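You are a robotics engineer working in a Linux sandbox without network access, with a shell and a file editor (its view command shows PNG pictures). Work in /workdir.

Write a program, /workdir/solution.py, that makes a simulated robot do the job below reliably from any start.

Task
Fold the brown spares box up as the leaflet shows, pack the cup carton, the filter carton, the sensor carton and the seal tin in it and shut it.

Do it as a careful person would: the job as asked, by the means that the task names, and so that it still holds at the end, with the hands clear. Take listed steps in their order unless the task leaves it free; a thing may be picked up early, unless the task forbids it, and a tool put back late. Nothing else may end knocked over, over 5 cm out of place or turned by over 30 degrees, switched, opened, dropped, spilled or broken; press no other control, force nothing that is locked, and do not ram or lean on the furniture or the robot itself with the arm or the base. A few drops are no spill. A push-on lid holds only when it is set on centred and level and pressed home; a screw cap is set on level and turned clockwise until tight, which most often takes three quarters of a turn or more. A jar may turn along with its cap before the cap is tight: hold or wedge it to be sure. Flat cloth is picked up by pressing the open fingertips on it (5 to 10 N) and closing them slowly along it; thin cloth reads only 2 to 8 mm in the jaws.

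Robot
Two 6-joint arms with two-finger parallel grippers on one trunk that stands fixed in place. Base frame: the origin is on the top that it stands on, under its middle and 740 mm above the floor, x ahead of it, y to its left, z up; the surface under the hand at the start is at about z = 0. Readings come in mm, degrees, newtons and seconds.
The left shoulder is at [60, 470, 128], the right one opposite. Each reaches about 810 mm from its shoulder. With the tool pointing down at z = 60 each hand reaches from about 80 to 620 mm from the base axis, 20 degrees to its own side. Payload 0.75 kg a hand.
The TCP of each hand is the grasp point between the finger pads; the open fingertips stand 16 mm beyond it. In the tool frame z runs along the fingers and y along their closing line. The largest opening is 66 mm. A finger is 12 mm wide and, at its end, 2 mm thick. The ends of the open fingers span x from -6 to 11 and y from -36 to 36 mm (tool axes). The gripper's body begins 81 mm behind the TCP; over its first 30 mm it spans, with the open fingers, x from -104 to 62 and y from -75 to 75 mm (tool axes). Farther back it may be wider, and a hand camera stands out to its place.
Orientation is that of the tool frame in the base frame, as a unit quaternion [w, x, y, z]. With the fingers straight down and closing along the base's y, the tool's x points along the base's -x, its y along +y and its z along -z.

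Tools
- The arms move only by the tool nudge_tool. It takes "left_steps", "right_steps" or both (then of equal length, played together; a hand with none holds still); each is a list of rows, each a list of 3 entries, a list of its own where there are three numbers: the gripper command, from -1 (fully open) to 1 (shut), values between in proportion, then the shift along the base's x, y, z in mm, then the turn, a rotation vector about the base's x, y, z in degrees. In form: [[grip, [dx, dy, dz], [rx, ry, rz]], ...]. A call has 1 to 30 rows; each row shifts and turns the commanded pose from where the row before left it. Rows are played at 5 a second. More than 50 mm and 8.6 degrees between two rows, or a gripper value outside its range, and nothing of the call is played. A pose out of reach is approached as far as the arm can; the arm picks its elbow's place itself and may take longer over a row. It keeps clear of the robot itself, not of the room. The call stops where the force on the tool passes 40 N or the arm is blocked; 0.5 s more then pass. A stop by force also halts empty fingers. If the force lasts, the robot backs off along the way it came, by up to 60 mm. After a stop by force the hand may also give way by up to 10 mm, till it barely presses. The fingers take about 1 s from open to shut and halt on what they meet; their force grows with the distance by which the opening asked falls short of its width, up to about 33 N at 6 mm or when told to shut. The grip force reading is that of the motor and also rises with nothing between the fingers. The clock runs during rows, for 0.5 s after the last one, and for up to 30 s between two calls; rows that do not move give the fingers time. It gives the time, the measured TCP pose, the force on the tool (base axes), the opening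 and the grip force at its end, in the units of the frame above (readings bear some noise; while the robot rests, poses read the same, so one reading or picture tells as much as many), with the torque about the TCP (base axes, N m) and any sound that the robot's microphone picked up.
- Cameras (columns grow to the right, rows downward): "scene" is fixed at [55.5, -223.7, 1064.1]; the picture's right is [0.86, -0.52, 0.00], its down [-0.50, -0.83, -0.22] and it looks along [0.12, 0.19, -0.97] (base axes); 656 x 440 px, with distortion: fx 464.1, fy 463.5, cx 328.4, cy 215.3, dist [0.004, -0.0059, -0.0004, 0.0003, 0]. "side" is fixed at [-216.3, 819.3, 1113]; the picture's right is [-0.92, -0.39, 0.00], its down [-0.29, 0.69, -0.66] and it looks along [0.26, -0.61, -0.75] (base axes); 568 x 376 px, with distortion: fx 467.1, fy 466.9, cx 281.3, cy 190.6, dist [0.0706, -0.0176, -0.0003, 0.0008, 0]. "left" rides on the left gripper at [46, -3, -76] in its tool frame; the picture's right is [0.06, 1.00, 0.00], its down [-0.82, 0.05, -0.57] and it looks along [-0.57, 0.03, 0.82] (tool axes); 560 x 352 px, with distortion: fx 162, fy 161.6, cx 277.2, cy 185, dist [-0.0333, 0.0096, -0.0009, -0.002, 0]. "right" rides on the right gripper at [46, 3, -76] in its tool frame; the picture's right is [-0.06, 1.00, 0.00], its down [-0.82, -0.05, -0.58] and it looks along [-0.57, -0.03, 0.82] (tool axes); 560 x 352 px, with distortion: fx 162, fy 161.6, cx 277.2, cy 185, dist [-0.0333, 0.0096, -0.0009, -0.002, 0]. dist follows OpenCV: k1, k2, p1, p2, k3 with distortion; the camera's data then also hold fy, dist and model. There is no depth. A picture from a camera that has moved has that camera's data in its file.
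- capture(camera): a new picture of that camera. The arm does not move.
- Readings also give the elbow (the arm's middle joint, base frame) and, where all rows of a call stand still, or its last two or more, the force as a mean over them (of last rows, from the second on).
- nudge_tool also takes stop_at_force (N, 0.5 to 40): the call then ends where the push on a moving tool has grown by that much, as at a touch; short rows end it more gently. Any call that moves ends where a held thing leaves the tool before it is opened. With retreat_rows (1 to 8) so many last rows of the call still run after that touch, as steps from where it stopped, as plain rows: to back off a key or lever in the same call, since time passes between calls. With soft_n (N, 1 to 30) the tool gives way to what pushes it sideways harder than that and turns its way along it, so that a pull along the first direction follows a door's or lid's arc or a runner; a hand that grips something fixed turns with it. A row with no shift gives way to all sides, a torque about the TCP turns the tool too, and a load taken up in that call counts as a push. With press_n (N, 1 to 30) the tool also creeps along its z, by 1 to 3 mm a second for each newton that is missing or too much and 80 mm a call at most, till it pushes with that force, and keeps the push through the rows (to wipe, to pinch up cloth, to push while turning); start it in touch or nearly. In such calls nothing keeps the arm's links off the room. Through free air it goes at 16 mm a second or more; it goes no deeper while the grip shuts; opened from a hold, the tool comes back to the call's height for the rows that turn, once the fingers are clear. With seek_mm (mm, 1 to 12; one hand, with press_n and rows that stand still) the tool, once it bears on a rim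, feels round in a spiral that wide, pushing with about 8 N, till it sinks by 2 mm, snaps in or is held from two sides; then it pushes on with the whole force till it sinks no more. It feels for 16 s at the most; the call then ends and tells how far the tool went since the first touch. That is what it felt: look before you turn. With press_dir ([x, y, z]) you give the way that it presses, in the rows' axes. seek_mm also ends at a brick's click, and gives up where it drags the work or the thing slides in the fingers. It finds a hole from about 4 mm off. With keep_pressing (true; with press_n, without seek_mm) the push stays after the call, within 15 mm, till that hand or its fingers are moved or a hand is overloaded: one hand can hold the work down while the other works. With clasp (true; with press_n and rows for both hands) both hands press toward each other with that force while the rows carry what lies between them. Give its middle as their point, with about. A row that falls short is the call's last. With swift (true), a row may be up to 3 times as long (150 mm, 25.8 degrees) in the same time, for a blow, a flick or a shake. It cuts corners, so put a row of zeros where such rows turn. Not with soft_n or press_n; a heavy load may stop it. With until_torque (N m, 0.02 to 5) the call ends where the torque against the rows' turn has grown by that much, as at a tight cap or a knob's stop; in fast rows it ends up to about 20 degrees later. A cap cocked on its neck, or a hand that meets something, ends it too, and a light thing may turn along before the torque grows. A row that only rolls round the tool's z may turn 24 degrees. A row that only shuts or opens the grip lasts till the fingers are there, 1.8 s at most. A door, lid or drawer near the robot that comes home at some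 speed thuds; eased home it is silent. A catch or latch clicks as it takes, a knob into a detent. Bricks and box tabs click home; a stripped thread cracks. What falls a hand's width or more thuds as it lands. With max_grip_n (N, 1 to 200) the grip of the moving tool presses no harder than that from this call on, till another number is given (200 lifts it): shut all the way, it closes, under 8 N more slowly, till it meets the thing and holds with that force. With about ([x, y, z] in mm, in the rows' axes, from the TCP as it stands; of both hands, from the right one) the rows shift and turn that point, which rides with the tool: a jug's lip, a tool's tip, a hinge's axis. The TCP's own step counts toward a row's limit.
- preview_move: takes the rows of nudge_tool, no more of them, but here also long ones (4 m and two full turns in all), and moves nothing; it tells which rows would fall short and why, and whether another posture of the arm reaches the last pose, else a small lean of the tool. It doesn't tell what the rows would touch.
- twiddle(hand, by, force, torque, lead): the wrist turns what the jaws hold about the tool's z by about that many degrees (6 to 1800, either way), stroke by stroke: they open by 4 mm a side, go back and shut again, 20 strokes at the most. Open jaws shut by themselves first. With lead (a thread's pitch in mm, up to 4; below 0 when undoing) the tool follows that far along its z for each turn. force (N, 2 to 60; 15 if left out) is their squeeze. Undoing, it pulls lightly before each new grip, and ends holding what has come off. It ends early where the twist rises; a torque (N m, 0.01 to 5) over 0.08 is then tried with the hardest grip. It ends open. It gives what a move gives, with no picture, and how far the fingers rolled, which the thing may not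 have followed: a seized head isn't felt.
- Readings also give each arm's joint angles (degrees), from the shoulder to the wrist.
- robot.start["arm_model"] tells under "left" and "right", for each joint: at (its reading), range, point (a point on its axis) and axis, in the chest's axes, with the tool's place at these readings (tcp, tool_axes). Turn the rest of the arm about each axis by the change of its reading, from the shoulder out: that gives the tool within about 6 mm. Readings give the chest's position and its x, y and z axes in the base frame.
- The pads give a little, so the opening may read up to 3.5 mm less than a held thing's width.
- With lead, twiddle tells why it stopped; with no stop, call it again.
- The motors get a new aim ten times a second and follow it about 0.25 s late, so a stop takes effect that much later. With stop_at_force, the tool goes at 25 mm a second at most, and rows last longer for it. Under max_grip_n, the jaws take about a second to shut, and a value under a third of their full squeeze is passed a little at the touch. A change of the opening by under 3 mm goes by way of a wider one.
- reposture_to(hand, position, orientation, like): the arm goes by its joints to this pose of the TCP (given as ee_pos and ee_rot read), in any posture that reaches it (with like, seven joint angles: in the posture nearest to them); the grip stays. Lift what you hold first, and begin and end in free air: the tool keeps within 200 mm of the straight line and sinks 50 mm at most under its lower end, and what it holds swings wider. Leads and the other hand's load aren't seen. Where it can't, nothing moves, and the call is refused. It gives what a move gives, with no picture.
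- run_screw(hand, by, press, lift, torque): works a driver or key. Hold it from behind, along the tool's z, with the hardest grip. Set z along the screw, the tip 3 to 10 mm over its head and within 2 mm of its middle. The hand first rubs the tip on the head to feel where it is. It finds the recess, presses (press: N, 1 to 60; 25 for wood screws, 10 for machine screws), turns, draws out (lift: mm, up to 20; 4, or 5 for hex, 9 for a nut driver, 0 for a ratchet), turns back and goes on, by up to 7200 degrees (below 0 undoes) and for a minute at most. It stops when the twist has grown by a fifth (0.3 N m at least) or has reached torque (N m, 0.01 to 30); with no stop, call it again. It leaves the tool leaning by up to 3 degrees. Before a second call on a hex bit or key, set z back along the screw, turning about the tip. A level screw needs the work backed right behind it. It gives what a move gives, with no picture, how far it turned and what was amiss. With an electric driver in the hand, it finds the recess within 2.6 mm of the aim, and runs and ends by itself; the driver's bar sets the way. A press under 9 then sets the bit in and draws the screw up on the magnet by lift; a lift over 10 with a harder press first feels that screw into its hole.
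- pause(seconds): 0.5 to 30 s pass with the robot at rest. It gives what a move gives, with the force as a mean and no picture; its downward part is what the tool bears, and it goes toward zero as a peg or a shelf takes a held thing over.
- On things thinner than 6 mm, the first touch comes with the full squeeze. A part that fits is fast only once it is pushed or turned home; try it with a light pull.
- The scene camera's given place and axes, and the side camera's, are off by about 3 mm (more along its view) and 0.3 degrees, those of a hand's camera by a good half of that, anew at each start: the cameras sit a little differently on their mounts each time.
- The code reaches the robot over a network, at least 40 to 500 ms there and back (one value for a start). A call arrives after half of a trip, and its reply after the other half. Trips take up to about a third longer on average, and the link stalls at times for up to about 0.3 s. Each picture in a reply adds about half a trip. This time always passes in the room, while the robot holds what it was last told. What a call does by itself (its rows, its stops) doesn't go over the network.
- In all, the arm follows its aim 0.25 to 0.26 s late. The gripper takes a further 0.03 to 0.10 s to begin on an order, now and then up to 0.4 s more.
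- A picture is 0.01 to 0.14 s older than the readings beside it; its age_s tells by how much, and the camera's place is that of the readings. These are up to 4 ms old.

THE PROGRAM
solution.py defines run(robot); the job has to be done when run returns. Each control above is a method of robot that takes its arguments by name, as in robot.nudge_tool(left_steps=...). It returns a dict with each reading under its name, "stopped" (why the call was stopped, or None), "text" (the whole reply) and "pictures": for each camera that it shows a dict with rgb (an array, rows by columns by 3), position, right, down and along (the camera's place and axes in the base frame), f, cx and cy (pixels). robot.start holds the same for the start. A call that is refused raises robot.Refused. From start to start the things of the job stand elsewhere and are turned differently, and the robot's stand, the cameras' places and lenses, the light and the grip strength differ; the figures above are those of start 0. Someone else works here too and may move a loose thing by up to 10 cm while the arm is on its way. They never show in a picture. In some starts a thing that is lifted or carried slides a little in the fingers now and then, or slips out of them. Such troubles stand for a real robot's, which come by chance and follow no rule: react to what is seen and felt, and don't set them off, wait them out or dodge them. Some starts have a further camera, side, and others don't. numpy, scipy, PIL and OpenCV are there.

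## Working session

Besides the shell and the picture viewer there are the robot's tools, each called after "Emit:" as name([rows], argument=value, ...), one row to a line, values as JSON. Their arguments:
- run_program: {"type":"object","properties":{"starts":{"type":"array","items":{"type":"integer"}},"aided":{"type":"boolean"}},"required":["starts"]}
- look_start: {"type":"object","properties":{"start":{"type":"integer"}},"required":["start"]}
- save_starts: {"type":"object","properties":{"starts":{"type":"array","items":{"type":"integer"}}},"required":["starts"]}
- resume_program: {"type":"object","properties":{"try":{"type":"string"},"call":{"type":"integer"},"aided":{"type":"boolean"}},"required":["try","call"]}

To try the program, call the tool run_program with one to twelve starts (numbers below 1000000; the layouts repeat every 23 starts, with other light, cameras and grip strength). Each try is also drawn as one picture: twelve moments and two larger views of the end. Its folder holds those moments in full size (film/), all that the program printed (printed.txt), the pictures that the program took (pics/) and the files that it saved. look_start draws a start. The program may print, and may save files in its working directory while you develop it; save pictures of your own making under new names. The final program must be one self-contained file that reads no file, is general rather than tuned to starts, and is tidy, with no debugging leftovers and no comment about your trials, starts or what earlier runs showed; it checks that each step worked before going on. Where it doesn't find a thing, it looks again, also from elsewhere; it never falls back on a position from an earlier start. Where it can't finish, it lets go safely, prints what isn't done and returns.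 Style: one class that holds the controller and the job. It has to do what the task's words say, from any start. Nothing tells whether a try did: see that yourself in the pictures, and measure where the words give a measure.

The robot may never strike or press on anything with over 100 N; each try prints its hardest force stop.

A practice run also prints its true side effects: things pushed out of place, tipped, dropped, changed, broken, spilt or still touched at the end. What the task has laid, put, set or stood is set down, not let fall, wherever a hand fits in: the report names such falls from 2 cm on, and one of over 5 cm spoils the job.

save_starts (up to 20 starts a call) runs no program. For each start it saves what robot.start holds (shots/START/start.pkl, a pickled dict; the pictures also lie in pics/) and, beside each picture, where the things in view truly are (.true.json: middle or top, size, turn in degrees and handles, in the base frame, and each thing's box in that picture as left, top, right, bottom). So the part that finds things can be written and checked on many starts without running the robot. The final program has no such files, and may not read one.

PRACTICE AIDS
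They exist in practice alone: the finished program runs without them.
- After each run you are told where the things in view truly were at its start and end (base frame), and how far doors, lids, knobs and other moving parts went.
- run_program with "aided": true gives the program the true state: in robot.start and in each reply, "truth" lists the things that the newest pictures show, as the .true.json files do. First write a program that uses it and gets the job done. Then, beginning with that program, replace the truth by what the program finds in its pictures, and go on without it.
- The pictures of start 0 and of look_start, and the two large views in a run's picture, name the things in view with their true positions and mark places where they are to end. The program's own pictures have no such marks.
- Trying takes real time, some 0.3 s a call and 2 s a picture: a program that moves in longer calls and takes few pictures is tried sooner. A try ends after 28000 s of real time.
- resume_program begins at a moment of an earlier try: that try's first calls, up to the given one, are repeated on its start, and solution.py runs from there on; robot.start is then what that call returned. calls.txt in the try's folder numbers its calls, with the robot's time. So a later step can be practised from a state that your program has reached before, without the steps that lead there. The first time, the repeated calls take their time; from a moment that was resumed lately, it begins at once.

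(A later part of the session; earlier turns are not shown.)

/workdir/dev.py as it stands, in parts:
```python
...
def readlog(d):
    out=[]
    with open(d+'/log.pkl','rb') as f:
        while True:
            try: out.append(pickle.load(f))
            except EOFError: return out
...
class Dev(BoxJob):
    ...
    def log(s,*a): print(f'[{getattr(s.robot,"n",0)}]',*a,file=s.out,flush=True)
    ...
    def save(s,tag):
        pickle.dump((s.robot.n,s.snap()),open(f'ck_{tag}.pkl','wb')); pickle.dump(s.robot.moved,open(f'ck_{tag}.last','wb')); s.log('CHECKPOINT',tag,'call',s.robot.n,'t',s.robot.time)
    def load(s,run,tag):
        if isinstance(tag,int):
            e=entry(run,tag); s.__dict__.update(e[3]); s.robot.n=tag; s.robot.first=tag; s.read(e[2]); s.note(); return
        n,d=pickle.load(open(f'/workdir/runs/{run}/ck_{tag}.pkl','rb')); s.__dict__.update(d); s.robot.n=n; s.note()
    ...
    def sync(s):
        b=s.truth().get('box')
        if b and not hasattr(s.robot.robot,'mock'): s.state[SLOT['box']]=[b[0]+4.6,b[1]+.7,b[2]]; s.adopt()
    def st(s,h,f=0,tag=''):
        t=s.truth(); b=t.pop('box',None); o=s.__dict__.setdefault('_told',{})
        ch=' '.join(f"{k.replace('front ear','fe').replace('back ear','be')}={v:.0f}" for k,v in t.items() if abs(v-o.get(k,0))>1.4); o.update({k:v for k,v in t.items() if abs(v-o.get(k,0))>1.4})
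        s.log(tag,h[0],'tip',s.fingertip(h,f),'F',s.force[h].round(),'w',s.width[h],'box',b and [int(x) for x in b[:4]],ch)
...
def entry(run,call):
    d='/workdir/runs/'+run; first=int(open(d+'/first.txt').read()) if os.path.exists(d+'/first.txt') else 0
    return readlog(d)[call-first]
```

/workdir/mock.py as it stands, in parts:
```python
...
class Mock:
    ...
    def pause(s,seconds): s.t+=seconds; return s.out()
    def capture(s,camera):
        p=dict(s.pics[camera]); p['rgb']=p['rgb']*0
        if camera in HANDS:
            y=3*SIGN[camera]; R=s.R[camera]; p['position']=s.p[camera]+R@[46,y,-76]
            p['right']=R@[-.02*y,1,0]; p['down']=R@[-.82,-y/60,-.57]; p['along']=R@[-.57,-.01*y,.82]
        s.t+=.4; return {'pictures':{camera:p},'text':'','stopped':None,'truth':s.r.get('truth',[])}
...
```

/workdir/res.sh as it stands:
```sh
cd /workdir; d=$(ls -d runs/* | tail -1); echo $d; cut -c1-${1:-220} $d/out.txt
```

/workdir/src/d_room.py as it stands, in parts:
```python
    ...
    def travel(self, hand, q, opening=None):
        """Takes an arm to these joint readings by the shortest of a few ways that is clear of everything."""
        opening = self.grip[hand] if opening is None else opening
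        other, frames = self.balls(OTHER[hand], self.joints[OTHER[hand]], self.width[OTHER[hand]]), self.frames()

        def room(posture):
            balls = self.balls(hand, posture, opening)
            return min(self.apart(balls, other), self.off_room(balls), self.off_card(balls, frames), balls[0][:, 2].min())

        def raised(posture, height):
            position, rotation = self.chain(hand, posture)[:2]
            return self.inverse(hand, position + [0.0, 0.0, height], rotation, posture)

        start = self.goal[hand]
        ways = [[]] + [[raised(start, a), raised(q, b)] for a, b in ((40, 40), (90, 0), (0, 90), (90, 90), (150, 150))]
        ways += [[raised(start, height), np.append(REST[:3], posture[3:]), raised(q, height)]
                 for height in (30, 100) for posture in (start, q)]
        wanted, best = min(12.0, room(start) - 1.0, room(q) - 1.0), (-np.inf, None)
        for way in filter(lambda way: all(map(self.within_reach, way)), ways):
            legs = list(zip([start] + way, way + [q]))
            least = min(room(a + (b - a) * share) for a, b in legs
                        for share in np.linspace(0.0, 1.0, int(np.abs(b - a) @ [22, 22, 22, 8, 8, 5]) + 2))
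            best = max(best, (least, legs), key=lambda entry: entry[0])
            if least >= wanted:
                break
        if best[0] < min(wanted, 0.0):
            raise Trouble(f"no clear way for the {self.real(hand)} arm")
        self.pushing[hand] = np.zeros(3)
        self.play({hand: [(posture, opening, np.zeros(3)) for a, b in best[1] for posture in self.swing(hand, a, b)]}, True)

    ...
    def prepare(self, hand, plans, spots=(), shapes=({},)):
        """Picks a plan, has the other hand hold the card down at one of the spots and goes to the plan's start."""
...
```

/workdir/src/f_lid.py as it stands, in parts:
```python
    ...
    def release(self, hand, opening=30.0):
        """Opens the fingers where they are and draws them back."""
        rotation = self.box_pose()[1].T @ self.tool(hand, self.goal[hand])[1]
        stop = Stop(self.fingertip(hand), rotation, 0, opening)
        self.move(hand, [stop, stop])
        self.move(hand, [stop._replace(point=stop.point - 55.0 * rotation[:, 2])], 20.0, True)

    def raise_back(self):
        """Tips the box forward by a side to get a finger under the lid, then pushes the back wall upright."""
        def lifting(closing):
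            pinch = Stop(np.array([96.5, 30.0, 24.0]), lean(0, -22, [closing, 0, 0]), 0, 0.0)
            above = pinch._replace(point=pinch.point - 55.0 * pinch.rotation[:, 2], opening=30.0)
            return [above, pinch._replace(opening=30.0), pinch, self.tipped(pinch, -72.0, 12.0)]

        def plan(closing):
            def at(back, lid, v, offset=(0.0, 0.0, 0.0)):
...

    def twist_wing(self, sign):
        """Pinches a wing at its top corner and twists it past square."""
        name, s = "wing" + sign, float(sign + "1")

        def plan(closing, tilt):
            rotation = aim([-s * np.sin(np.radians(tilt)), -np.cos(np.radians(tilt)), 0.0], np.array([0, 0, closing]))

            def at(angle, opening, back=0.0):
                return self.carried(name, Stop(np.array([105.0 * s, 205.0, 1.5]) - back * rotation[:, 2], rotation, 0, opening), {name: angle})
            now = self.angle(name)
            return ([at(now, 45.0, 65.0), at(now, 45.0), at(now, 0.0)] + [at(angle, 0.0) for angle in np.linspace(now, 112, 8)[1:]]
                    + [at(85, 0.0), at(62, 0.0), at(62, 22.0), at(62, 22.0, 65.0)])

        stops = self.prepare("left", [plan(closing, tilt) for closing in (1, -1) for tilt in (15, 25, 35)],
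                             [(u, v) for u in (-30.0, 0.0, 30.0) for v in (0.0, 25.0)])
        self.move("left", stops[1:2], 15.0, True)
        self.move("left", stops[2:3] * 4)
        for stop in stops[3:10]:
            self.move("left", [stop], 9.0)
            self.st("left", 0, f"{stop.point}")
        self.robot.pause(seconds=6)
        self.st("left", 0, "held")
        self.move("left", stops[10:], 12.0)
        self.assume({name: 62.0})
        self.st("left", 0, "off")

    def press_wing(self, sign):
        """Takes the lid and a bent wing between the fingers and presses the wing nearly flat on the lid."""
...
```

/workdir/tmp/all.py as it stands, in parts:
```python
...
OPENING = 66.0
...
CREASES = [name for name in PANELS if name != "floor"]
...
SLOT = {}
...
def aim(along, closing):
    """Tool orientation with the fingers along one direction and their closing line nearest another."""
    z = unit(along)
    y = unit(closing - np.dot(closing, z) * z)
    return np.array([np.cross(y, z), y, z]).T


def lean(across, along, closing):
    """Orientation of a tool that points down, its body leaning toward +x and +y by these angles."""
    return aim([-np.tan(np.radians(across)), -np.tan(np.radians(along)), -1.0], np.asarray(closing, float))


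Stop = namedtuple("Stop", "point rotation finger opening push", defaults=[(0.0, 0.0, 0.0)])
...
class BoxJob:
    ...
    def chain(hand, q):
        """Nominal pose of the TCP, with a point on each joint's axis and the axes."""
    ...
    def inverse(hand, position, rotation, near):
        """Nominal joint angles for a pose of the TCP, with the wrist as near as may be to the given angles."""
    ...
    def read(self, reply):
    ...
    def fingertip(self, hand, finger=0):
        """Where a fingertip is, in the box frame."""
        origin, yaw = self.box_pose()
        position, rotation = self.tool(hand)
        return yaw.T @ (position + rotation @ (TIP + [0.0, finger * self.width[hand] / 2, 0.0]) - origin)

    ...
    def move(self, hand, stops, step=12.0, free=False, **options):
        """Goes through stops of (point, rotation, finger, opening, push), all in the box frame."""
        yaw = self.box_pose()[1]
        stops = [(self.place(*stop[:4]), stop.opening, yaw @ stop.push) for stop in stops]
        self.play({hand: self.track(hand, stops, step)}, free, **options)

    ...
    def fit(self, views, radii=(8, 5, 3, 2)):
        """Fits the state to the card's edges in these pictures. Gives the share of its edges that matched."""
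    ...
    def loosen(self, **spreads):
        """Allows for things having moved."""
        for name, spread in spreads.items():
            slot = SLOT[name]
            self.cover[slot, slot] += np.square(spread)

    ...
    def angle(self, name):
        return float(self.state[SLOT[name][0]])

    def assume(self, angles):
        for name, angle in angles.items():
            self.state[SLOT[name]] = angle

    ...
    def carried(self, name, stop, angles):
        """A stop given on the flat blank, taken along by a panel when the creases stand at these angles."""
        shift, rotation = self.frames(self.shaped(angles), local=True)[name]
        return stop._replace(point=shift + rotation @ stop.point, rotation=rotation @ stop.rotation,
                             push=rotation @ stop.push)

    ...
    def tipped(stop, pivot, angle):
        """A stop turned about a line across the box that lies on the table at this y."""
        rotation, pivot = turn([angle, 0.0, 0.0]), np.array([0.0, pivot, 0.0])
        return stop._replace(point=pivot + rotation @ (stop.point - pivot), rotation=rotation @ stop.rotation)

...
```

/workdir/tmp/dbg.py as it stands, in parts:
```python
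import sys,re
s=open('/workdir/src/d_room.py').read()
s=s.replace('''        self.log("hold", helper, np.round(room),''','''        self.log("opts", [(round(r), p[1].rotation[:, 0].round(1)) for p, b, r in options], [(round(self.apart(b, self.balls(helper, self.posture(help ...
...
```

```bash
cd /workdir; ./res.sh 200
```

```text
runs/027_start10
[182] CLOSE left {'side+': (2, [21, 5, -28])}
[187]  r tip [ 48.7 -66.8  22.5] F [ 6. 17.  2.] w 8.8 box [183, 25, 0, 0] 
[189] CHECKPOINT a call 189 t 443.7
[189] hold left 26.0 None
[193] lifted r tip [97.  20.9 43.6] F [ 8. 16. -4.] w 2.1 box [192, 17, 1, 10] 
[193] hold right 14.0 None
[195] under l tip [ 40.1 270.7  13.3] F [-8. 11.  4.] w 0.0 box [197, 13, 1, 10] 
[196] down r tip [100.3  25.6  23.9] F [ 9.  7. 24.] w 2.1 box [195, 17, 1, 0] back=8 lid=10 flap=2
[197] [ 40.  269.7  49. ] l tip [ 38.  270.5  48. ] F [ -0.  -0. -10.] w 0.0 box [195, 17, 1, 0] back=11
[198] [ 40.  253.7  84. ] l tip [ 39.3 254.7  81.8] F [  0.   2. -10.] w 0.0 box [195, 17, 1, 0] back=14 lid=18 flap=3
[199] [ 40.  227.  121.6] l tip [ 39.7 227.5 119.9] F [ 0.  1. -9.] w 0.0 box [195, 17, 1, 0] back=16 lid=31
[200] [ 40.  193.  152.8] l tip [ 39.3 194.4 150.2] F [-6.  7. -6.] w 0.0 box [195, 17, 1, 0] lid=44
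[201] [ 40.  153.2 176.3] l tip [ 40.7 155.2 172.9] F [-7.  7. -6.] w 0.0 box [194, 16, 1, 0] lid=59
[202] [ 40.  125.9 189.2] l tip [ 40.5 128.2 185.9] F [-6.  8. -4.] w 0.0 box [194, 16, 1, 0] lid=68
[203] [ 40.   92.5 195.1] l tip [ 38.9  94.1 191.5] F [-5.  9. -4.] w 0.0 box [194, 16, 1, 0] back=2 lid=25
[204] [ 40.   53.6 194.4] l tip [ 39.8  54.6 191.1] F [-5. 10. -4.] w 0.0 box [194, 16, 1, 0] 
[206] off l tip [ 40.6 225.6 154.8] F [ 9. -6.  2.] w 0.0 box [194, 17, 1, 0] flap=1
[208] CHECKPOINT b call 208 t 491.9
[208] hold right 23.0 (array([-30. ,   0. ,   4.5]), array([ 20.4,  15.9, -96.6]), array([-81.2, -52.4, -25.8]))
[216] [104.5 150.7 109. ] l tip [104.2 151.8 109.7] F [-0.  2. -6.] w 0.0 box [187, 17, 0, 0] 
[217] [103.  148.1 111. ] l tip [103.4 148.7 111.3] F [ 0.  1. -7.] w 0.0 box [187, 17, 0, 0] 
[218] [100.7 145.9 112.8] l tip [101.6 146.7 112.4] F [ 2. -1. -5.] w 0.0 box [187, 17, 0, 0] 
[219] [ 97.7 144.3 114. ] l tip [ 97.8 144.3 114.4] F [11. -7.  1.] w 0.0 box [187, 17, 0, 0] 
[220] [ 94.3 143.4 114.7] l tip [ 94.6 144.2 115.1] F [10. -7. -1.] w 0.0 box [187, 17, 0, 0] 
[220] CLOSE left {'flap': (1, [27, -26, -40])}
[221] [ 90.7 143.3 114.8] l tip [ 91.4 143.5 115.1] F [10. -8.  2.] w 0.0 box [187, 17, 0, 0] 
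[221] CLOSE left {'lid': (0, [21, -20, -28]), 'flap': (0, [23, -13, -32])}
[222] [ 87.1 144.  114.2] l tip [ 87.8 143.5 115.2] F [10. -8.  1.] w 0.0 box [187, 17, 0, 0] 
[223] held l tip [ 87.8 143.5 115.2] F [10. -8.  1.] w 0.0 box [187, 16, 1, 0] 
[223] CLOSE left {'flap': (0, [27, -26, -40]), 'lid': (0, [21, -20, -28])}
[224] off l tip [105.8 174.1 172.7] F [-1. -1. -8.] w 22.1 box [187, 16, 1, 0] 
[224] CHECKPOINT c call 224 t 540.8
[224] hold right 20.0 None
[227] [ 86.9 148.6 114.4] 50 l tip [ 87.6 148.7 111.8] F [4. 0. 3.] w 49.1 box [187, 16, 1, 0] 
[228] [ 84.  147.4 115.4] 45 l tip [ 82.6 148.2 113.9] F [-10.   4.   1.] w 44.7 box [187, 16, 1, 0] 
[229] [ 80.8 146.9 115.8] 39 l tip [ 80.3 148.  113.7] F [-11.   3.   0.] w 39.0 box [187, 16, 1, 0] 
[230] [ 77.7 147.  115.7] 33 l tip [ 76.7 147.6 114.6] F [-8.  4. -0.] w 33.2 box [187, 16, 1, 0] 
[231] [ 74.7 147.9 115. ] 27 l tip [ 74.7 149.8 112.6] F [-9.  4. -2.] w 27.8 box [187, 16, 1, 0] 
[232] [ 72.2 149.3 113.9] 21 l tip [ 71.4 151.3 112.3] F [-10.   5.   0.] w 21.5 box [187, 16, 1, 0] 
[233] [ 70.4 151.2 112.4] 15 l tip [ 69.  153.7 110.3] F [-8.  4. -2.] w 14.5 box [187, 16, 1, 0] 
[234] [ 69.3 153.5 110.7] 8 l tip [ 68.1 154.2 109.3] F [-10.   5.  -1.] w 7.7 box [187, 16, 1, 0] 
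[235] held l tip [ 68.1 154.2 109.3] F [-10.   5.  -1.] w 7.7 box [186, 16, 1, 0] 
[236] off l tip [100.2 197.9 152.2] F [-1. -1. -8.] w 49.8 box [186, 15, 1, 0] 
[236] CHECKPOINT d call 236 t 570.2
```

```bash
cd /workdir
ls runs/005_start10 runs/011_start10; cat runs/011_start10/solution.py | head -40; python3 - <<'E'
import sys; sys.path.insert(0,'/workdir')
from dev import *
for run in ('011_start10','010_start10','005_start10'):
    try:
        L=readlog('runs/'+run); print(run,len(L),[e[1].get('camera') for e in L if e[0]=='capture'])
    except Exception as e: print(run,e)
n,d=pickle.load(open('runs/026_start10/ck_a.pkl','rb'))
for k in ('left','right','scene','side','box'): print(k,d['state'][SLOT[k]],np.sqrt(np.diag(d['cover']))[SLOT[k]])
E
```

```text
runs/005_start10:
calls.txt
film
film.png
log.pkl
pics
printed.txt
solution.py

runs/011_start10:
calls.txt
ck_a.last
ck_a.pkl
film
film.png
log.pkl
out.txt
pics
printed.txt
solution.py
import os; os.environ['OMP_NUM_THREADS']='1'; os.environ['OPENBLAS_NUM_THREADS']='1'
import sys; sys.path.insert(0,'/workdir')
from dev import *
from kin import orient
Z=np.zeros(3); A=np.array
def lean(u,v,closing): return aim(A([-np.tan(np.radians(u)),-np.tan(np.radians(v)),-1]),A(closing,float))
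def run(robot):
    j=Dev(robot); j.state,j.cover=pickle.load(open('/workdir/tmp/cal10.pkl','rb'))
    n0=np.array([0,0,1,0,1,0.])
    j.reposture('left',j.solve('left',np.array([250,300,200.]),orient(-45,0,0),n0))
    j.reposture('right',j.solve('right',np.array([250,-250,200.]),orient(45,20,0),n0))
    Y=j.box_pose()[1]
    def go(h,stops,step=12,free=False,**k):
        j.play({h:j.track(h,[(j.place(A(p,float),R,f,o),o,Y@A(push,float)) for p,R,f,o,push in stops],step)},free=free,**k)
    def st(h,f=0,tag=''):
        j.tell(tag,h,'tip',j.fingertip(h,f),'F',j.force[h],'w',j.width[h])
    RR=lean(-15,-42,[-1,0,0]); RL=lean(8,12,[1,0,0])
    for p in ([0,-100,120],[40,-60,60],[0,-30,90],[25,-52,30],[25,-52,10]):
        go('right',[(p,RR,0,0,Z)],25,True); st('right',0,str(p))
    j.settle('right'); st('right',0,'settled')
    go('right',[([25,-52,3],RR,0,0,Z)],3); st('right')
    go('right',[([25,-52,3],RR,0,0,[0,0,-10])],3); st('right')
    for p in ([120,120,120],[130,60,60],[100,80,90],[150,30,30],[150,30,8]):
        go('left',[(p,RL,1,66,Z)],25,True); st('left',1,str(p))
    j.settle('left'); st('left',1,'settled')
    j.capture('scene'); j.capture('left'); j.capture('right')
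    j.save('a')
    go('left',[([150,30,0],RL,1,66,Z)],3); st('left',1)
    go('left',[([150,30,0],RL,1,66,[0,0,-2])],3); st('left',1)
    go('left',[([144.7,30,0],RL,1,66,[0,0,-1])],2); st('left',1)
    go('left',[([144.7,30,0],RL,1,66,[-4,0,0])],2); st('left',1); j.capture('left')
    for th in (3,6,10,15,20,30,40,50,60,75,90,105,115):
        t=np.radians(th); e=A([96.5+48.2*np.cos(t)+1.5*np.sin(t),30,1.5+48.2*np.sin(t)-1.5*np.cos(t)-min(th/8,8)])
        go('left',[(e,RL,1,66,-4*max(0,1-th/70)*A([np.cos(t),0,np.sin(t)]))],4); st('left',1,f'th{th}')
        if th in (10,30,60,115): j.capture('left'); j.capture('right')
    go('left',[([130,30,70],RL,1,66,Z)],6); st('left',1,'off')
    j.robot.pause(seconds=2); j.tell('2s'); j.capture('right')
    j.robot.pause(seconds=5); j.tell('7s')
011_start10 54 ['scene', 'left', 'right', 'left', 'left', 'right', 'left', 'right', 'left', 'right', 'left', 'right', 'right']
010_start10 118 ['left', 'right', 'right', 'right', 'right', 'right', 'right', 'right', 'right', 'right', 'right', 'right', 'right', 'right', 'left', 'right', 'left', 'right', 'left', 'right', 'left']
005_start10 93 ['left', 'left', 'left', 'left', 'left', 'left', 'left', 'scene', 'left', 'left', 'left', 'left', 'left', 'left', 'left', 'scene', 'left', 'left', 'left', 'left', 'left', 'left', 'right', 'right', 'right', 'right', 'right', 'right', 'right', 'scene', 'right', 'right', 'right', 'right', 'right', 'right', 'right', 'scene', 'right', 'right', 'right', 'right', 'right', 'right', 'scene', 'side']
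left [ 0.9  0.1  0.1 -2.8 -2.   2.1 -1.1 -1.5  0.3  0.1  0.  -0.   0.1 -0.1 -0.1  0.5 -0.5  0.3 -0.  -0.1 -0. ] [0.3 0.4 0.3 0.1 0.2 0.2 2.3 2.  1.  0.3 0.2 0.2 0.2 0.4 0.2 0.3 0.4 0.8 0.1 0.1 0.2]
right [-1.6  0.1 -0.4  4.5  0.5 -2.6  2.  -1.9 -0.1  0.5  0.3 -0.1 -0.   0.   0.   3.3 -0.  -0.2 -0.1 -0.1 -0. ] [0.3 0.4 0.3 0.1 0.1 0.2 2.5 2.  1.1 0.3 0.2 0.2 0.2 0.3 0.2 0.3 0.3 0.7 0.1 0.1 0.2]
scene [ 0.4  2.1  1.1  0.2 -0.4 -0.1] [2.6 2.4 2.4 0.1 0.2 0.2]
side [-1.3  1.2  2.1  0.2 -0.  -0.1] [2.6 2.5 3.5 0.1 0.2 0.2]
box [216.6  88.7   1. ] [2.  2.  0.2]
```

```bash
cd /workdir; python3 - <<'E'
s=open('src/f_lid.py').read()
a=s.index('    def raise_back'); b=s.index('    def twist_wing')
s=s[:a]+'''    def on_flap(self, closing, angles, opening, back=0.0, pull=0.0):
        """The stop at which the jaws lie on both faces of the flap."""
        rotation = aim([0.0, -1.0, 0.0], np.array([0, 0, closing]))
        return self.carried("flap", Stop(np.array([50.0, 266.0 + back, 1.5]), rotation, 0, opening, (0.0, pull, 0.0)), angles)

    def raise_back(self):
        """Tips the box forward by a side to get at the flap, then pulls the back wall up by it."""
        def lifting(closing):
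            pinch = Stop(np.array([96.5, 15.0, 24.0]), lean(0, -28, [closing, 0, 0]), 0, 0.0)
            above = pinch._replace(point=pinch.point - 55.0 * pinch.rotation[:, 2], opening=30.0)
            return [above, pinch._replace(opening=30.0), pinch, self.tipped(pinch, -72.0, 15.0)]

        def plan(closing):
            def at(back, lid, flap, opening=0.0, away=0.0, pull=0.0):
                return self.on_flap(closing, {"back": back, "lid": lid, "flap": flap}, opening, away, pull)
            first = [self.tipped(at(-1, -1, 22, opening, away), -72.0, 15.0) for opening, away in ((OPENING, 60.0), (OPENING, 0.0), (0.0, 0.0))]
            return (first + [at(12, 14, 12)] + [at(back, lid, 6, pull=5.0) for back, lid in ((19, 22), (30, 28), (45, 30), (60, 30), (75, 30))]
                    + [at(60, 24, 4), at(44, 16, 0), at(44, 16, 0, 40.0), at(44, 16, 0, 40.0, 60.0)])

        lift = self.prepare("right", [lifting(1)])
        self.look("right")
        self.move("right", lift[1:2], 15.0, True)
        self.move("right", lift[2:3] * 3)
        self.move("right", lift[3:], 8.0)
        self.st("right", 0, "lifted")
        stops = self.prepare("left", [plan(1), plan(-1)])
        self.capture("left")
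        self.move("left", stops[1:2], 10.0, True)
        self.capture("left")
        self.move("left", stops[2:3] * 4)
        self.st("left", 0, "pinched")
        self.move("right", [lift[2], lift[2]._replace(push=(0.0, 0.0, -18.0))], 6.0)
        self.st("right", 0, "down")
        self.sync()
        for stop in stops[3:9]:
            self.move("left", [stop], 8.0)
            self.st("left", 0, f"{stop.point}")
        self.robot.pause(seconds=6)
        self.st("left", 0, "held")
        self.move("left", stops[9:], 12.0)
        self.st("left", 0, "off")
        self.assume({"back": 44.0, "lid": 16.0})
        self.look("left")

    def back_plan(self, closing, angles):
        """Both fingertips push on the outside of the back wall, just under the lid."""
        def at(back, away=0.0):
            tip = self.carried("back", Stop(np.array([45.0, 113.0, -5.0 - away]), np.eye(3), 0, 0.0), {"back": back}).point
            return Stop(tip, lean(0, np.interp(back, [45, 90], [52, 40]), [closing, 0, 0]), 0, 30.0)
        first = at(angles[0], 6.0)
        return [first._replace(point=first.point + [0.0, 45.0, 25.0]), first] + [at(angle) for angle in angles]

    def square_back(self):
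        """Pushes the back wall up against the ears and holds it there for a while."""
        angles = np.linspace(self.angle("back"), 92.0, 6)
        stops = self.prepare("left", [self.back_plan(closing, angles) for closing in (1, -1)])
        self.move("left", stops[1:2], 10.0, True)
        for stop in stops[2:]:
            self.move("left", [stop], 6.0)
            self.st("left", 0, f"{stop.point}")
        self.robot.pause(seconds=6)
        self.st("left", 0, "held")
        self.move("left", stops[-3::-2] + stops[:1], 12.0)
        self.st("left", 0, "off")
        self.release("right")
        self.assume({"back": 54.0})

'''+s[b:]
s=s.replace('''        self.move("left", stops[1:2], 15.0, True)
        self.move("left", stops[2:3] * 4)
        for stop in stops[3:10]:''','''        self.look("left")
        self.move("left", stops[1:2], 15.0, True)
        self.move("left", stops[2:3] * 4)
        for stop in stops[3:10]:''')
s=s.replace('''        self.move("left", stops[1:2], 15.0, True)
        for stop in stops[2:10]:''','''        self.look("left")
        self.move("left", stops[1:2], 15.0, True)
        for stop in stops[2:10]:''')
open('src/f_lid.py','w').write(s)
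s=open('dev.py').read()
s=s.replace("    def st(s,h,","""    def look(s,h):
        if hasattr(s.robot.robot,'mock'): return
        views=[s.capture(h),s.capture('scene')]; s.sync(); before=s.fingertip(h); o=s.state[SLOT['box']].copy()
        s.loosen(box=[3,3,1],**{h:[.3]*6+[1]*3+[0]*12},**{n:[1.] for n in CREASES}); n=s.fit(views)
        s.log('look',h,n,'tip change',s.fingertip(h)-before,'box',s.state[SLOT['box']]-o)
    def st(s,h,""")
open('dev.py','w').write(s)
E
cat hdr.py - > solution.py <<'E'
def run(robot):
    j=Dev(robot); j.load('027_start10','a'); j.sync()
    j.raise_back(); j.save('b')
    j.square_back(); j.sync(); j.save('c')
    j.twist_wing('+'); j.sync(); j.save('d')
    j.press_wing('+'); j.sync(); j.save('e')
E
python3 mock.py 027_start10 a 2>&1 | tail -1; grep -E "CLOSE|hold " tmp/mock/out.txt | cut -c1-250
```

```text
dev.Trouble: no clear way for the left arm
[189] hold left 25.0 None
[191] CLOSE right {'side+': (2, [-21, 3, -28])}
[193] hold right 16.0 None
[198] CLOSE right {'side+': (2, [-21, 3, -28])}
[207] hold right -2.0 None
```

```bash
cd /workdir; sed -i 's/first.point + \[0.0, 45.0, 25.0\]/first.point + [0.0, 70.0, 12.0]/; s/np.interp(back, \[45, 90\], \[52, 40\])/np.interp(back, [45, 90], [48, 38])/' src/f_lid.py; python3 mock.py 027_start10 a 2>&1 | tail -1; grep -E "CLOSE|hold " tmp/mock/out.txt | cut -c1-250
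```

```text
dev.Trouble: no clear way for the left arm
[189] hold left 25.0 None
[191] CLOSE right {'side+': (2, [-21, 3, -28])}
[193] hold right 16.0 None
[198] CLOSE right {'side+': (2, [-21, 3, -28])}
[207] hold right 10.0 None
```

```bash
cd /workdir; python3 - <<'E'
s=open('src/d_room.py').read()
a=s.index('        def raised(posture'); b=s.index('        if best[0] < min(wanted')
s=s[:a]+'''        def moved(posture, back, shift):
            position, rotation = self.chain(hand, posture)[:2]
            return self.inverse(hand, position - back * rotation[:, 2] + shift, rotation, posture)

        start, chance = self.goal[hand], np.random.default_rng(0)
        ways = [[]] + [[moved(start, a, [0, 0, b]), moved(q, c, [0, 0, d])] for a, b, c, d in (
            (0, 40, 0, 40), (0, 0, 80, 0), (80, 0, 0, 0), (0, 90, 0, 0), (0, 0, 0, 90), (60, 0, 80, 0), (0, 90, 0, 90), (0, 150, 0, 150))]
        for count in range(150):
            ends = [moved(end, chance.uniform(0, 120), chance.uniform([-70, -70, 0], [70, 70, 120])) for end in (start, q)]
            middle = np.append(REST[:3], ends[count % 2][3:]) + chance.normal(0.0, 0.15, 6)
            ways.append([ends[0], middle, ends[1]] if count % 3 == 2 else ends)
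        wanted, best = min(12.0, room(start) - 1.0, room(q) - 1.0), (-np.inf, None)
        for way in filter(lambda way: all(map(self.within_reach, way)), ways):
            legs, least = list(zip([start] + way, way + [q])), np.inf
            for posture in chance.permutation([a + (b - a) * share for a, b in legs for share in
                                               np.linspace(0.0, 1.0, int(np.abs(b - a) @ [22, 22, 22, 8, 8, 5]) + 2)]):
                least = min(least, room(posture))
                if least <= best[0]:
                    break
            best = max(best, (least, legs), key=lambda entry: entry[0])
            if least >= wanted:
                break
'''+s[b:]
open('src/d_room.py','w').write(s)
E
time python3 mock.py 027_start10 a 2>&1 | tail -1; grep -E "CLOSE|hold " tmp/mock/out.txt | cut -c1-250
```

```text
mock ok, calls 63 time 153
[189] hold left 25.0 None
[191] CLOSE right {'side+': (2, [-21, 3, -28])}
[193] hold right 16.0 None
[198] CLOSE right {'side+': (2, [-21, 3, -28])}
[207] hold right 10.0 None
[208] CLOSE left {'lid': (0, [44, -12, -80])}
[209] CLOSE left {'lid': (0, [21, 18, -28]), 'wing+': (1, [35, -75, -75])}
[210] CLOSE left {'lid': (0, [27, 20, -72]), 'wing+': (0, [35, -60, -105])}
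[211] CLOSE left {'lid': (0, [13, 19, -56]), 'flap': (2, [38, 38, -147]), 'wing+': (0, [20, -75, -95])}
[212] CLOSE left {'lid': (0, [0, 19, -40]), 'flap': (0, [23, 38, -147]), 'wing+': (0, [5, -75, -75])}
[213] CLOSE left {'lid': (0, [-12, 18, -32]), 'flap': (0, [8, -30, -147]), 'wing+': (3, [5, -60, -105])}
[214] CLOSE left {'lid': (0, [-21, 18, -28]), 'flap': (2, [-8, -30, -147]), 'wing+': (0, [-10, -75, -105])}
[216] CLOSE left {'lid': (0, [62, -12, -73]), 'wing+': (0, [35, -60, -105]), 'flap': (0, [23, -30, -147])}
[217] CLOSE right {'rim': (1, [-28, -18, -72]), 'inner': (0, [-28, -20, -68]), 'side+': (0, [-21, 5, -28]), 'front ear+': (0, [-40, -45, -75])}
[218] CLOSE right {'front': (1, [-28, -42, -60]), 'rim': (0, [-28, -42, -60]), 'inner': (0, [-28, -19, -52])}
[219] hold right 25.0 (array([-30. ,  25. ,   4.5]), array([ 20.2,  16.1, -96.6]), array([-96.3,  21.2, -16.6]))
[232] CLOSE left {'flap': (1, [27, -26, -40])}
[233] CLOSE left {'lid': (0, [21, -20, -28]), 'flap': (0, [23, -13, -32])}
[235] CLOSE left {'flap': (0, [27, -26, -40]), 'lid': (0, [21, -20, -28])}
[236] hold right 26.0 (array([-30. ,  25. ,   4.5]), array([ 20.2,  16.1, -96.6]), array([-96.3,  21.2, -16.6]))
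[237] CLOSE right {'front': (0, [20, -75, -75]), 'rim': (0, [-40, -60, -75]), 'inner': (0, [-10, -60, -75]), 'side-': (0, [49, -7, -73]), 'front ear-': (0, [20, -75, -75]), 'floor': (0, [21, -20, -28]), 'table': (2, [21, -20, -28])}
[244] CLOSE left {'flap': (1, [-28, -29, -40])}
[245] CLOSE left {'flap': (1, [-28, -28, -40])}
[246] CLOSE left {'flap': (1, [-21, -22, -28])}
[247] CLOSE left {'flap': (1, [-21, -19, -28])}
[248] CLOSE left {'flap': (1, [-21, -18, -28])}
[249] CLOSE left {'flap': (2, [-21, -15, -28])}
[250] CLOSE left {'flap': (2, [-21, -12, -28])}
[251] CLOSE left {'flap': (2, [-21, -9, -28]), 'wing+': (3, [10, 7, -28])}
real	0m4.861s
user	0m4.800s
sys	0m0.042s
```

Emit:
resume_program(try="027_start10", call=189, aided=true)

```text
start 10: the program ran to its end; ended at 598 s after 59 calls; force stops 0; side effects: sb box is still touched; picture: runs/028_start10/film.png
truly, at the start (base frame, mm): brown spares box middle [216.0, 93.0, 2.0], turned 1.0 degrees; cup carton middle [227.0, -287.0, 15.0], turned 140.0 degrees; brown spares box inside top [215.0, 95.0, 3.0], turned 1.0 degrees; filter carton middle [164.0, -227.0, 14.0], turned 131.0 degrees; sensor carton middle [286.0, -226.0, 14.0], turned 133.0 degrees; seal tin middle [224.0, -164.0, 14.0], turned 136.0 degrees; leaflet middle [492.0, 107.0, 133.0], turned -85.0 degrees; brown spares box right front ear middle [338.0, -2.0, 2.0], turned to -0.0 degrees (shut 90.0, open 0.0); brown spares box right side middle [336.0, 96.0, 2.0], turned to 0.0 degrees (shut 90.0, open 0.0); brown spares box front wall middle [218.0, -3.0, 2.0], turned to -0.0 degrees (shut 90.0, open 0.0); brown spares box wall top middle [218.0, -30.0, 2.0], turned to -0.0 degrees (shut 90.0,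 open 0.0); brown spares box inner wall middle [219.0, -57.0, 2.0], turned to 0.0 degrees (shut 90.0, open 0.0); brown spares box right back ear middle [334.0, 191.0, 2.0], turned to 0.0 degrees (shut 90.0, open 0.0); brown spares box back wall middle [213.0, 189.0, 2.0], turned to -0.0 degrees (shut 90.0, open 0.0); brown spares box left front ear middle [97.0, -7.0, 2.0], turned to -0.0 degrees (shut 90.0, open 0.0); brown spares box right lid wing middle [322.0, 285.0, 2.0], turned to 0.0 degrees (shut 90.0, open 0.0)
truly, at the end (base frame, mm): brown spares box middle [188.0, 20.0, 1.0], turned 0.0 degrees; cup carton middle [227.0, -287.0, 15.0], turned 140.0 degrees; brown spares box inside top [188.0, 22.0, 3.0], turned 0.0 degrees; filter carton middle [164.0, -227.0, 14.0], turned 131.0 degrees; sensor carton middle [286.0, -226.0, 14.0], turned 133.0 degrees; seal tin middle [224.0, -164.0, 14.0], turned 136.0 degrees; brown spares box left back ear middle [118.0, 94.0, 26.0], turned to 78.9 degrees (shut 90.0, open 0.0); brown spares box left side middle [91.0, 20.0, 26.0], turned to 88.8 degrees (shut 90.0, open 0.0); brown spares box back wall middle [188.0, 116.0, 3.0], turned to 4.5 degrees (shut 90.0, open 0.0); brown spares box inner wall middle [188.0, -45.0, 27.0], turned to 97.4 degrees (shut 90.0, open 0.0); brown spares box front wall middle [188.0, -52.0, 26.0], turned to 89.5 degrees (shut 90.0, open 0.0); brown spares box left front ear middle [120.0, -48.0, 26.0], turned to 89.6 degrees (shut 90.0, open 0.0); brown spares box wall top middle [188.0, -49.0, 50.0], turned to 81.7 degrees (shut 90.0, open 0.0); brown spares box right back ear middle [258.0, 93.0, 26.0], turned to 79.7 degrees (shut 90.0, open 0.0); brown spares box right side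 middle [285.0, 20.0, 26.0], turned to 89.2 degrees (shut 90.0, open 0.0); brown spares box lid middle [188.0, 203.0, 24.0], turned to 12.2 degrees (shut 90.0, open 0.0)
truly, parts that move: brown spares box right front ear turns from 90 (shut) to 0 (open) degrees: -0 at the start, -0 to 89.6 on the way, 89.6 at the end; brown spares box right side turns from 90 (shut) to 0 (open) degrees: 0 at the start, 0 to 90.2 on the way, 89.2 at the end; brown spares box front wall turns from 90 (shut) to 0 (open) degrees: -0 at the start, -0 to 89.6 on the way, 89.5 at the end; brown spares box wall top turns from 90 (shut) to 0 (open) degrees: -0 at the start, -0 to 81.9 on the way, 81.7 at the end; brown spares box inner wall turns from 90 (shut) to 0 (open) degrees: 0 at the start, 0 to 98.6 on the way, 97.4 at the end; brown spares box right back ear turns from 90 (shut) to 0 (open) degrees: 0 at the start, 0 to 88.3 on the way, 79.7 at the end; brown spares box back wall turns from 90 (shut) to 0 (open) degrees: -0 at the start, -1.1 to 72.8 on the way, 4.5 at the end; brown spares box left front ear turns from 90 (shut) to 0 (open) degrees: -0 at the start, -0 to 89.6 on the way, 89.6 at the end
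```

```bash
cd /workdir; ./res.sh 170 | grep -v CLOSE
```

```text
runs/028_start10
[189] hold left 25.0 None
[193] lifted r tip [96.6  4.3 43.4] F [ 8. 13. -5.] w 2.1 box [192, 17, 1, 13] 
[193] hold right 16.0 None
[198] pinched l tip [ 47.7 252.6  86.7] F [-2. -2.  2.] w 2.9 box [192, 17, 1, 13] flap=14
[199] down r tip [95.1 17.  25.5] F [ 4.  9. 17.] w 2.1 box [190, 26, 0, 1] back=14 lid=11 flap=8
[200] [ 50.  248.7  78. ] l tip [ 47.5 250.9  77. ] F [-12.  12.   4.] w 2.1 box [188, 25, 0, 0] back=6 lid=22 flap=11
[201] [ 50.  226.5 114.2] l tip [ 49.3 228.  114.6] F [-0.  4. -8.] w 2.1 box [189, 25, 0, 0] back=14 lid=28 flap=5
[202] [ 50.  189.5 150.4] l tip [ 50.9 191.1 149.5] F [-8.  5. -9.] w 2.1 box [189, 25, 0, 1] back=23 lid=36
[203] [ 50.  142.  177.2] l tip [ 50.9 142.9 178.4] F [-6.  9. -8.] w 2.1 box [188, 24, 0, 1] back=41 lid=35 be+=85 be-=85
[204] [ 50.   94.1 189.5] l tip [ 50.4  94.7 190.7] F [-6. 13. -9.] w 2.1 box [188, 24, 0, 1] back=56 be+=87 be-=86
[205] [ 50.   44.7 188.9] l tip [ 50.4  44.1 190.6] F [ -9.  22. -10.] w 2.1 box [188, 24, 0, 1] back=72 lid=33 be+=88 be-=88
[206] held l tip [ 50.4  44.1 190.6] F [ -9.  22. -10.] w 2.1 box [188, 23, 0, 1] 
[207] off l tip [ 49.7 210.9 211.9] F [-0. -1. -8.] w 40.1 box [188, 23, 0, 0] back=35 lid=16 flap=0 be+=84 be-=84
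[207] CHECKPOINT b call 207 t 492.4
[207] hold right 10.0 None
[210] [ 45.  105.9  25.7] l tip [ 45.1 105.2  28. ] F [ 0.  2. -8.] w 30.0 box [188, 22, 0, 0] back=1 flap=99 be+=80 be-=79
[211] [ 45.  101.4  31. ] l tip [ 44.6 100.8  33.8] F [ 0.  3. -8.] w 30.0 box [188, 22, 0, 0] back=4 lid=15 flap=86
[212] [45.  96.  35.6] l tip [44.5 94.6 38.4] F [ 1.  2. -7.] w 30.0 box [188, 22, 0, 0] back=6 lid=16 flap=90
[213] [45.  90.  39.2] l tip [45.5 90.1 42. ] F [-2.  7. -5.] w 30.0 box [188, 22, 0, 0] lid=22 flap=88
[214] [45.  83.4 41.8] l tip [46.1 86.2 40.3] F [-9. 21.  7.] w 30.0 box [188, 22, 0, 0] back=0 lid=32 flap=86
[215] [45.  76.5 43.2] l tip [47.1 82.7 41.4] F [-8. 27. 10.] w 30.0 box [189, 20, 1, 0] lid=35
[216] held l tip [47.1 82.7 41.4] F [-8. 27. 10.] w 30.0 box [190, 18, 1, 0] 
[217] off l tip [ 45.5 178.8  34.5] F [ 7. -8. -6.] w 30.0 box [190, 18, 1, 0] back=3 lid=10 flap=55
[219] CHECKPOINT c call 219 t 521.2
[219] hold right 25.0 (array([-30. ,  25. ,   4.5]), array([ 20.2,  16.1, -96.6]), array([-96.3,  21.2, -16.6]))
[228] [104.5 125.6 121.9] l tip [104.9 125.7 120.7] F [-10.   9.  -3.] w 0.0 box [189, 22, 0, 0] lid=12 side-=89
[229] [103.  122.5 123. ] l tip [103.8 122.  121.9] F [-9.  9. -4.] w 0.0 box [188, 22, 0, 0] 
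[230] [100.7 119.9 124. ] l tip [100.6 119.5 121.3] F [-1.  1. -7.] w 0.0 box [188, 22, 0, 0] 
[231] [ 97.7 118.  124.7] l tip [ 98.4 118.6 124.9] F [ 10. -10.   2.] w 0.0 box [188, 22, 0, 0] 
[232] [ 94.3 116.9 125.1] l tip [ 94.  117.3 124.6] F [ 11. -11.   2.] w 0.0 box [188, 21, 0, 0] 
[233] [ 90.7 116.8 125.1] l tip [ 91.6 117.2 124.8] F [ 10. -11.   2.] w 0.0 box [188, 21, 0, 0] 
[234] [ 87.1 117.6 124.8] l tip [ 86.9 117.2 125.3] F [  8. -11.   3.] w 0.0 box [188, 21, 0, 0] 
[235] held l tip [ 86.9 117.2 125.3] F [  8. -11.   3.] w 0.0 box [188, 21, 0, 0] 
[236] off l tip [106.4 125.4 188.9] F [-1. -0. -8.] w 22.0 box [188, 21, 0, 0] 
[236] CHECKPOINT d call 236 t 569.6
[236] hold right 26.0 None
[239] [ 86.9 122.  126.4] 50 l tip [ 87.  121.2 124.8] F [ 4. -1.  4.] w 49.6 box [188, 20, 0, 0] 
[240] [ 84.  120.6 126.9] 45 l tip [ 84.9 121.  125.3] F [-9.  7. -1.] w 44.2 box [188, 20, 0, 0] 
[241] [ 80.8 119.9 127.2] 39 l tip [ 81.3 120.  125.3] F [-8.  6. -2.] w 38.9 box [188, 20, 0, 0] 
[242] [ 77.7 120.1 127.1] 33 l tip [ 78.6 119.7 125.8] F [-10.   6.  -2.] w 33.9 box [188, 20, 0, 0] 
[243] [ 74.7 121.1 126.7] 27 l tip [ 76.  120.8 125.5] F [-10.   7.  -3.] w 27.8 box [188, 20, 0, 0] 
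[244] [ 72.2 122.8 126.1] 21 l tip [ 72.9 123.1 124. ] F [-9.  7. -2.] w 21.4 box [188, 20, 0, 0] 
[245] [ 70.4 125.1 125.3] 15 l tip [ 71.5 125.3 124. ] F [-9.  7. -3.] w 14.0 box [188, 20, 0, 0] 
[246] [ 69.3 127.7 124.3] 8 l tip [ 70.  127.4 122.3] F [-9.  7. -3.] w 8.0 box [188, 20, 0, 0] 
[247] held l tip [ 70.  127.4 122.3] F [-9.  7. -3.] w 8.0 box [188, 20, 0, 0] 
[248] off l tip [100.6 157.  176.4] F [-2. -1. -7.] w 50.5 box [188, 20, 0, 0] 
[248] CHECKPOINT e call 248 t 598.0
```

```bash
cd /workdir; ls runs/028_start10/film; grep -E "look|CLOSE" runs/028_start10/out.txt | cut -c1-170 | head -20
```

```text
00_428s.png
01_451s.png
02_451s.png
03_476s.png
04_501s.png
05_501s.png
06_529s.png
07_529s.png
08_558s.png
09_595s.png
10_595s.png
11_598s.png
[191] CLOSE right {'side+': (2, [-21, 3, -28])}
[198] CLOSE right {'side+': (2, [-21, 3, -28])}
[208] CLOSE left {'lid': (0, [44, -12, -80])}
[209] CLOSE left {'lid': (0, [21, 18, -28]), 'wing+': (1, [35, -75, -75])}
[210] CLOSE left {'lid': (0, [27, 20, -72]), 'wing+': (0, [35, -60, -105])}
[211] CLOSE left {'lid': (0, [13, 19, -56]), 'flap': (2, [38, 38, -147]), 'wing+': (0, [20, -75, -95])}
[212] CLOSE left {'lid': (0, [0, 19, -40]), 'flap': (0, [23, 38, -147]), 'wing+': (0, [5, -75, -75])}
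[213] CLOSE left {'lid': (0, [-12, 18, -32]), 'flap': (0, [8, -30, -147]), 'wing+': (3, [5, -60, -105])}
[214] CLOSE left {'lid': (0, [-21, 18, -28]), 'flap': (2, [-8, -30, -147]), 'wing+': (0, [-10, -75, -105])}
[216] CLOSE left {'lid': (0, [62, -12, -73]), 'wing+': (0, [35, -60, -105]), 'flap': (0, [23, -30, -147])}
[217] CLOSE right {'side+': (2, [-21, 5, -28])}
[232] CLOSE left {'flap': (1, [27, -26, -40])}
[233] CLOSE left {'lid': (0, [21, -20, -28]), 'flap': (0, [23, -13, -32])}
[235] CLOSE left {'flap': (0, [27, -26, -40]), 'lid': (0, [21, -20, -28])}
[238] CLOSE left {'flap': (1, [-28, -29, -40])}
[239] CLOSE left {'flap': (1, [-28, -28, -40])}
[240] CLOSE left {'flap': (1, [-21, -22, -28])}
[241] CLOSE left {'flap': (1, [-21, -19, -28])}
[242] CLOSE left {'flap': (1, [-21, -18, -28])}
[243] CLOSE left {'flap': (2, [-21, -15, -28])}
```

View /workdir/runs/028_start10/film.png

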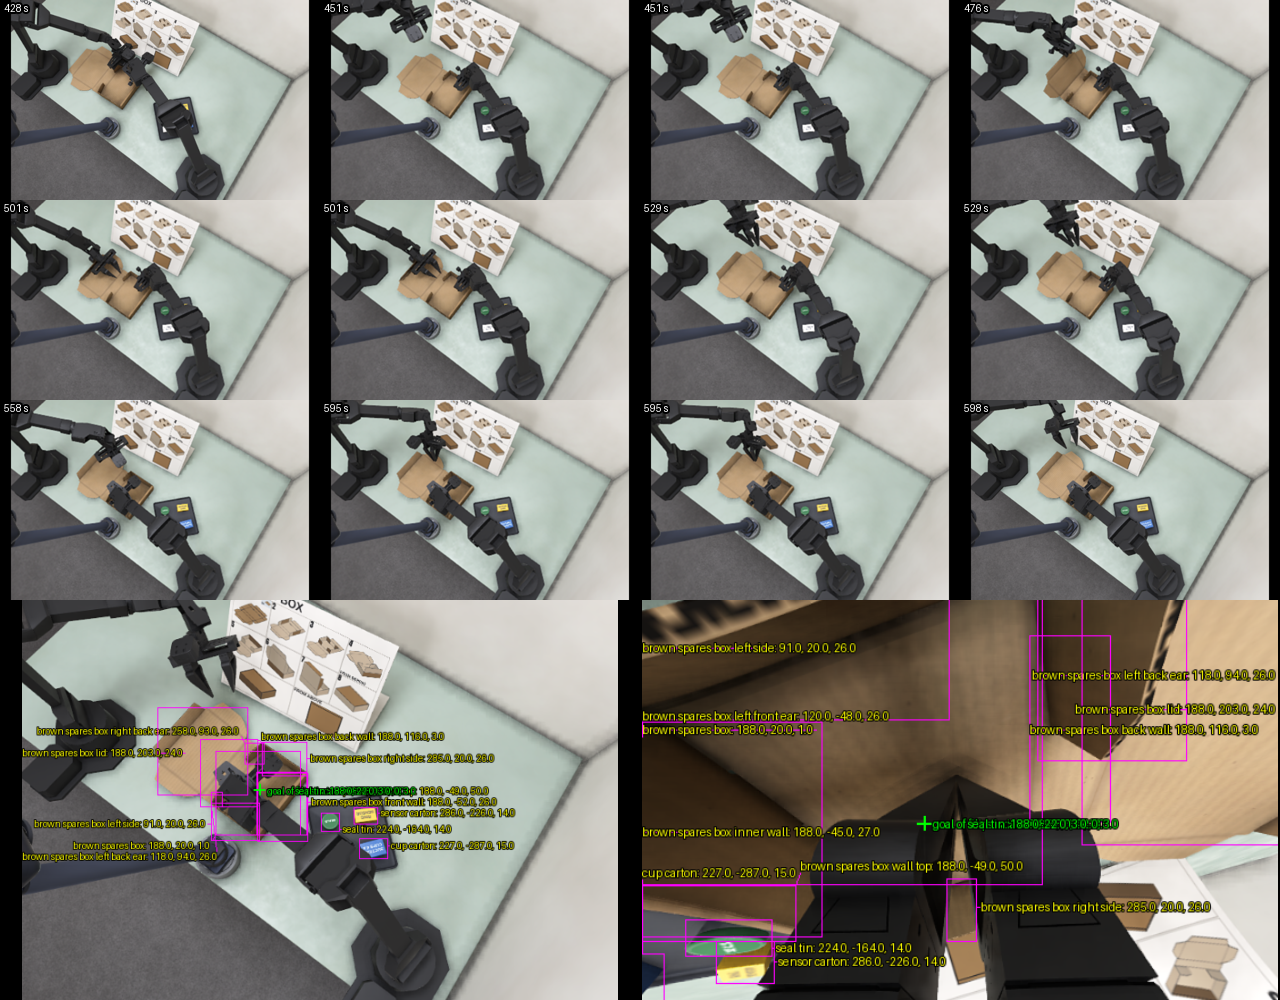

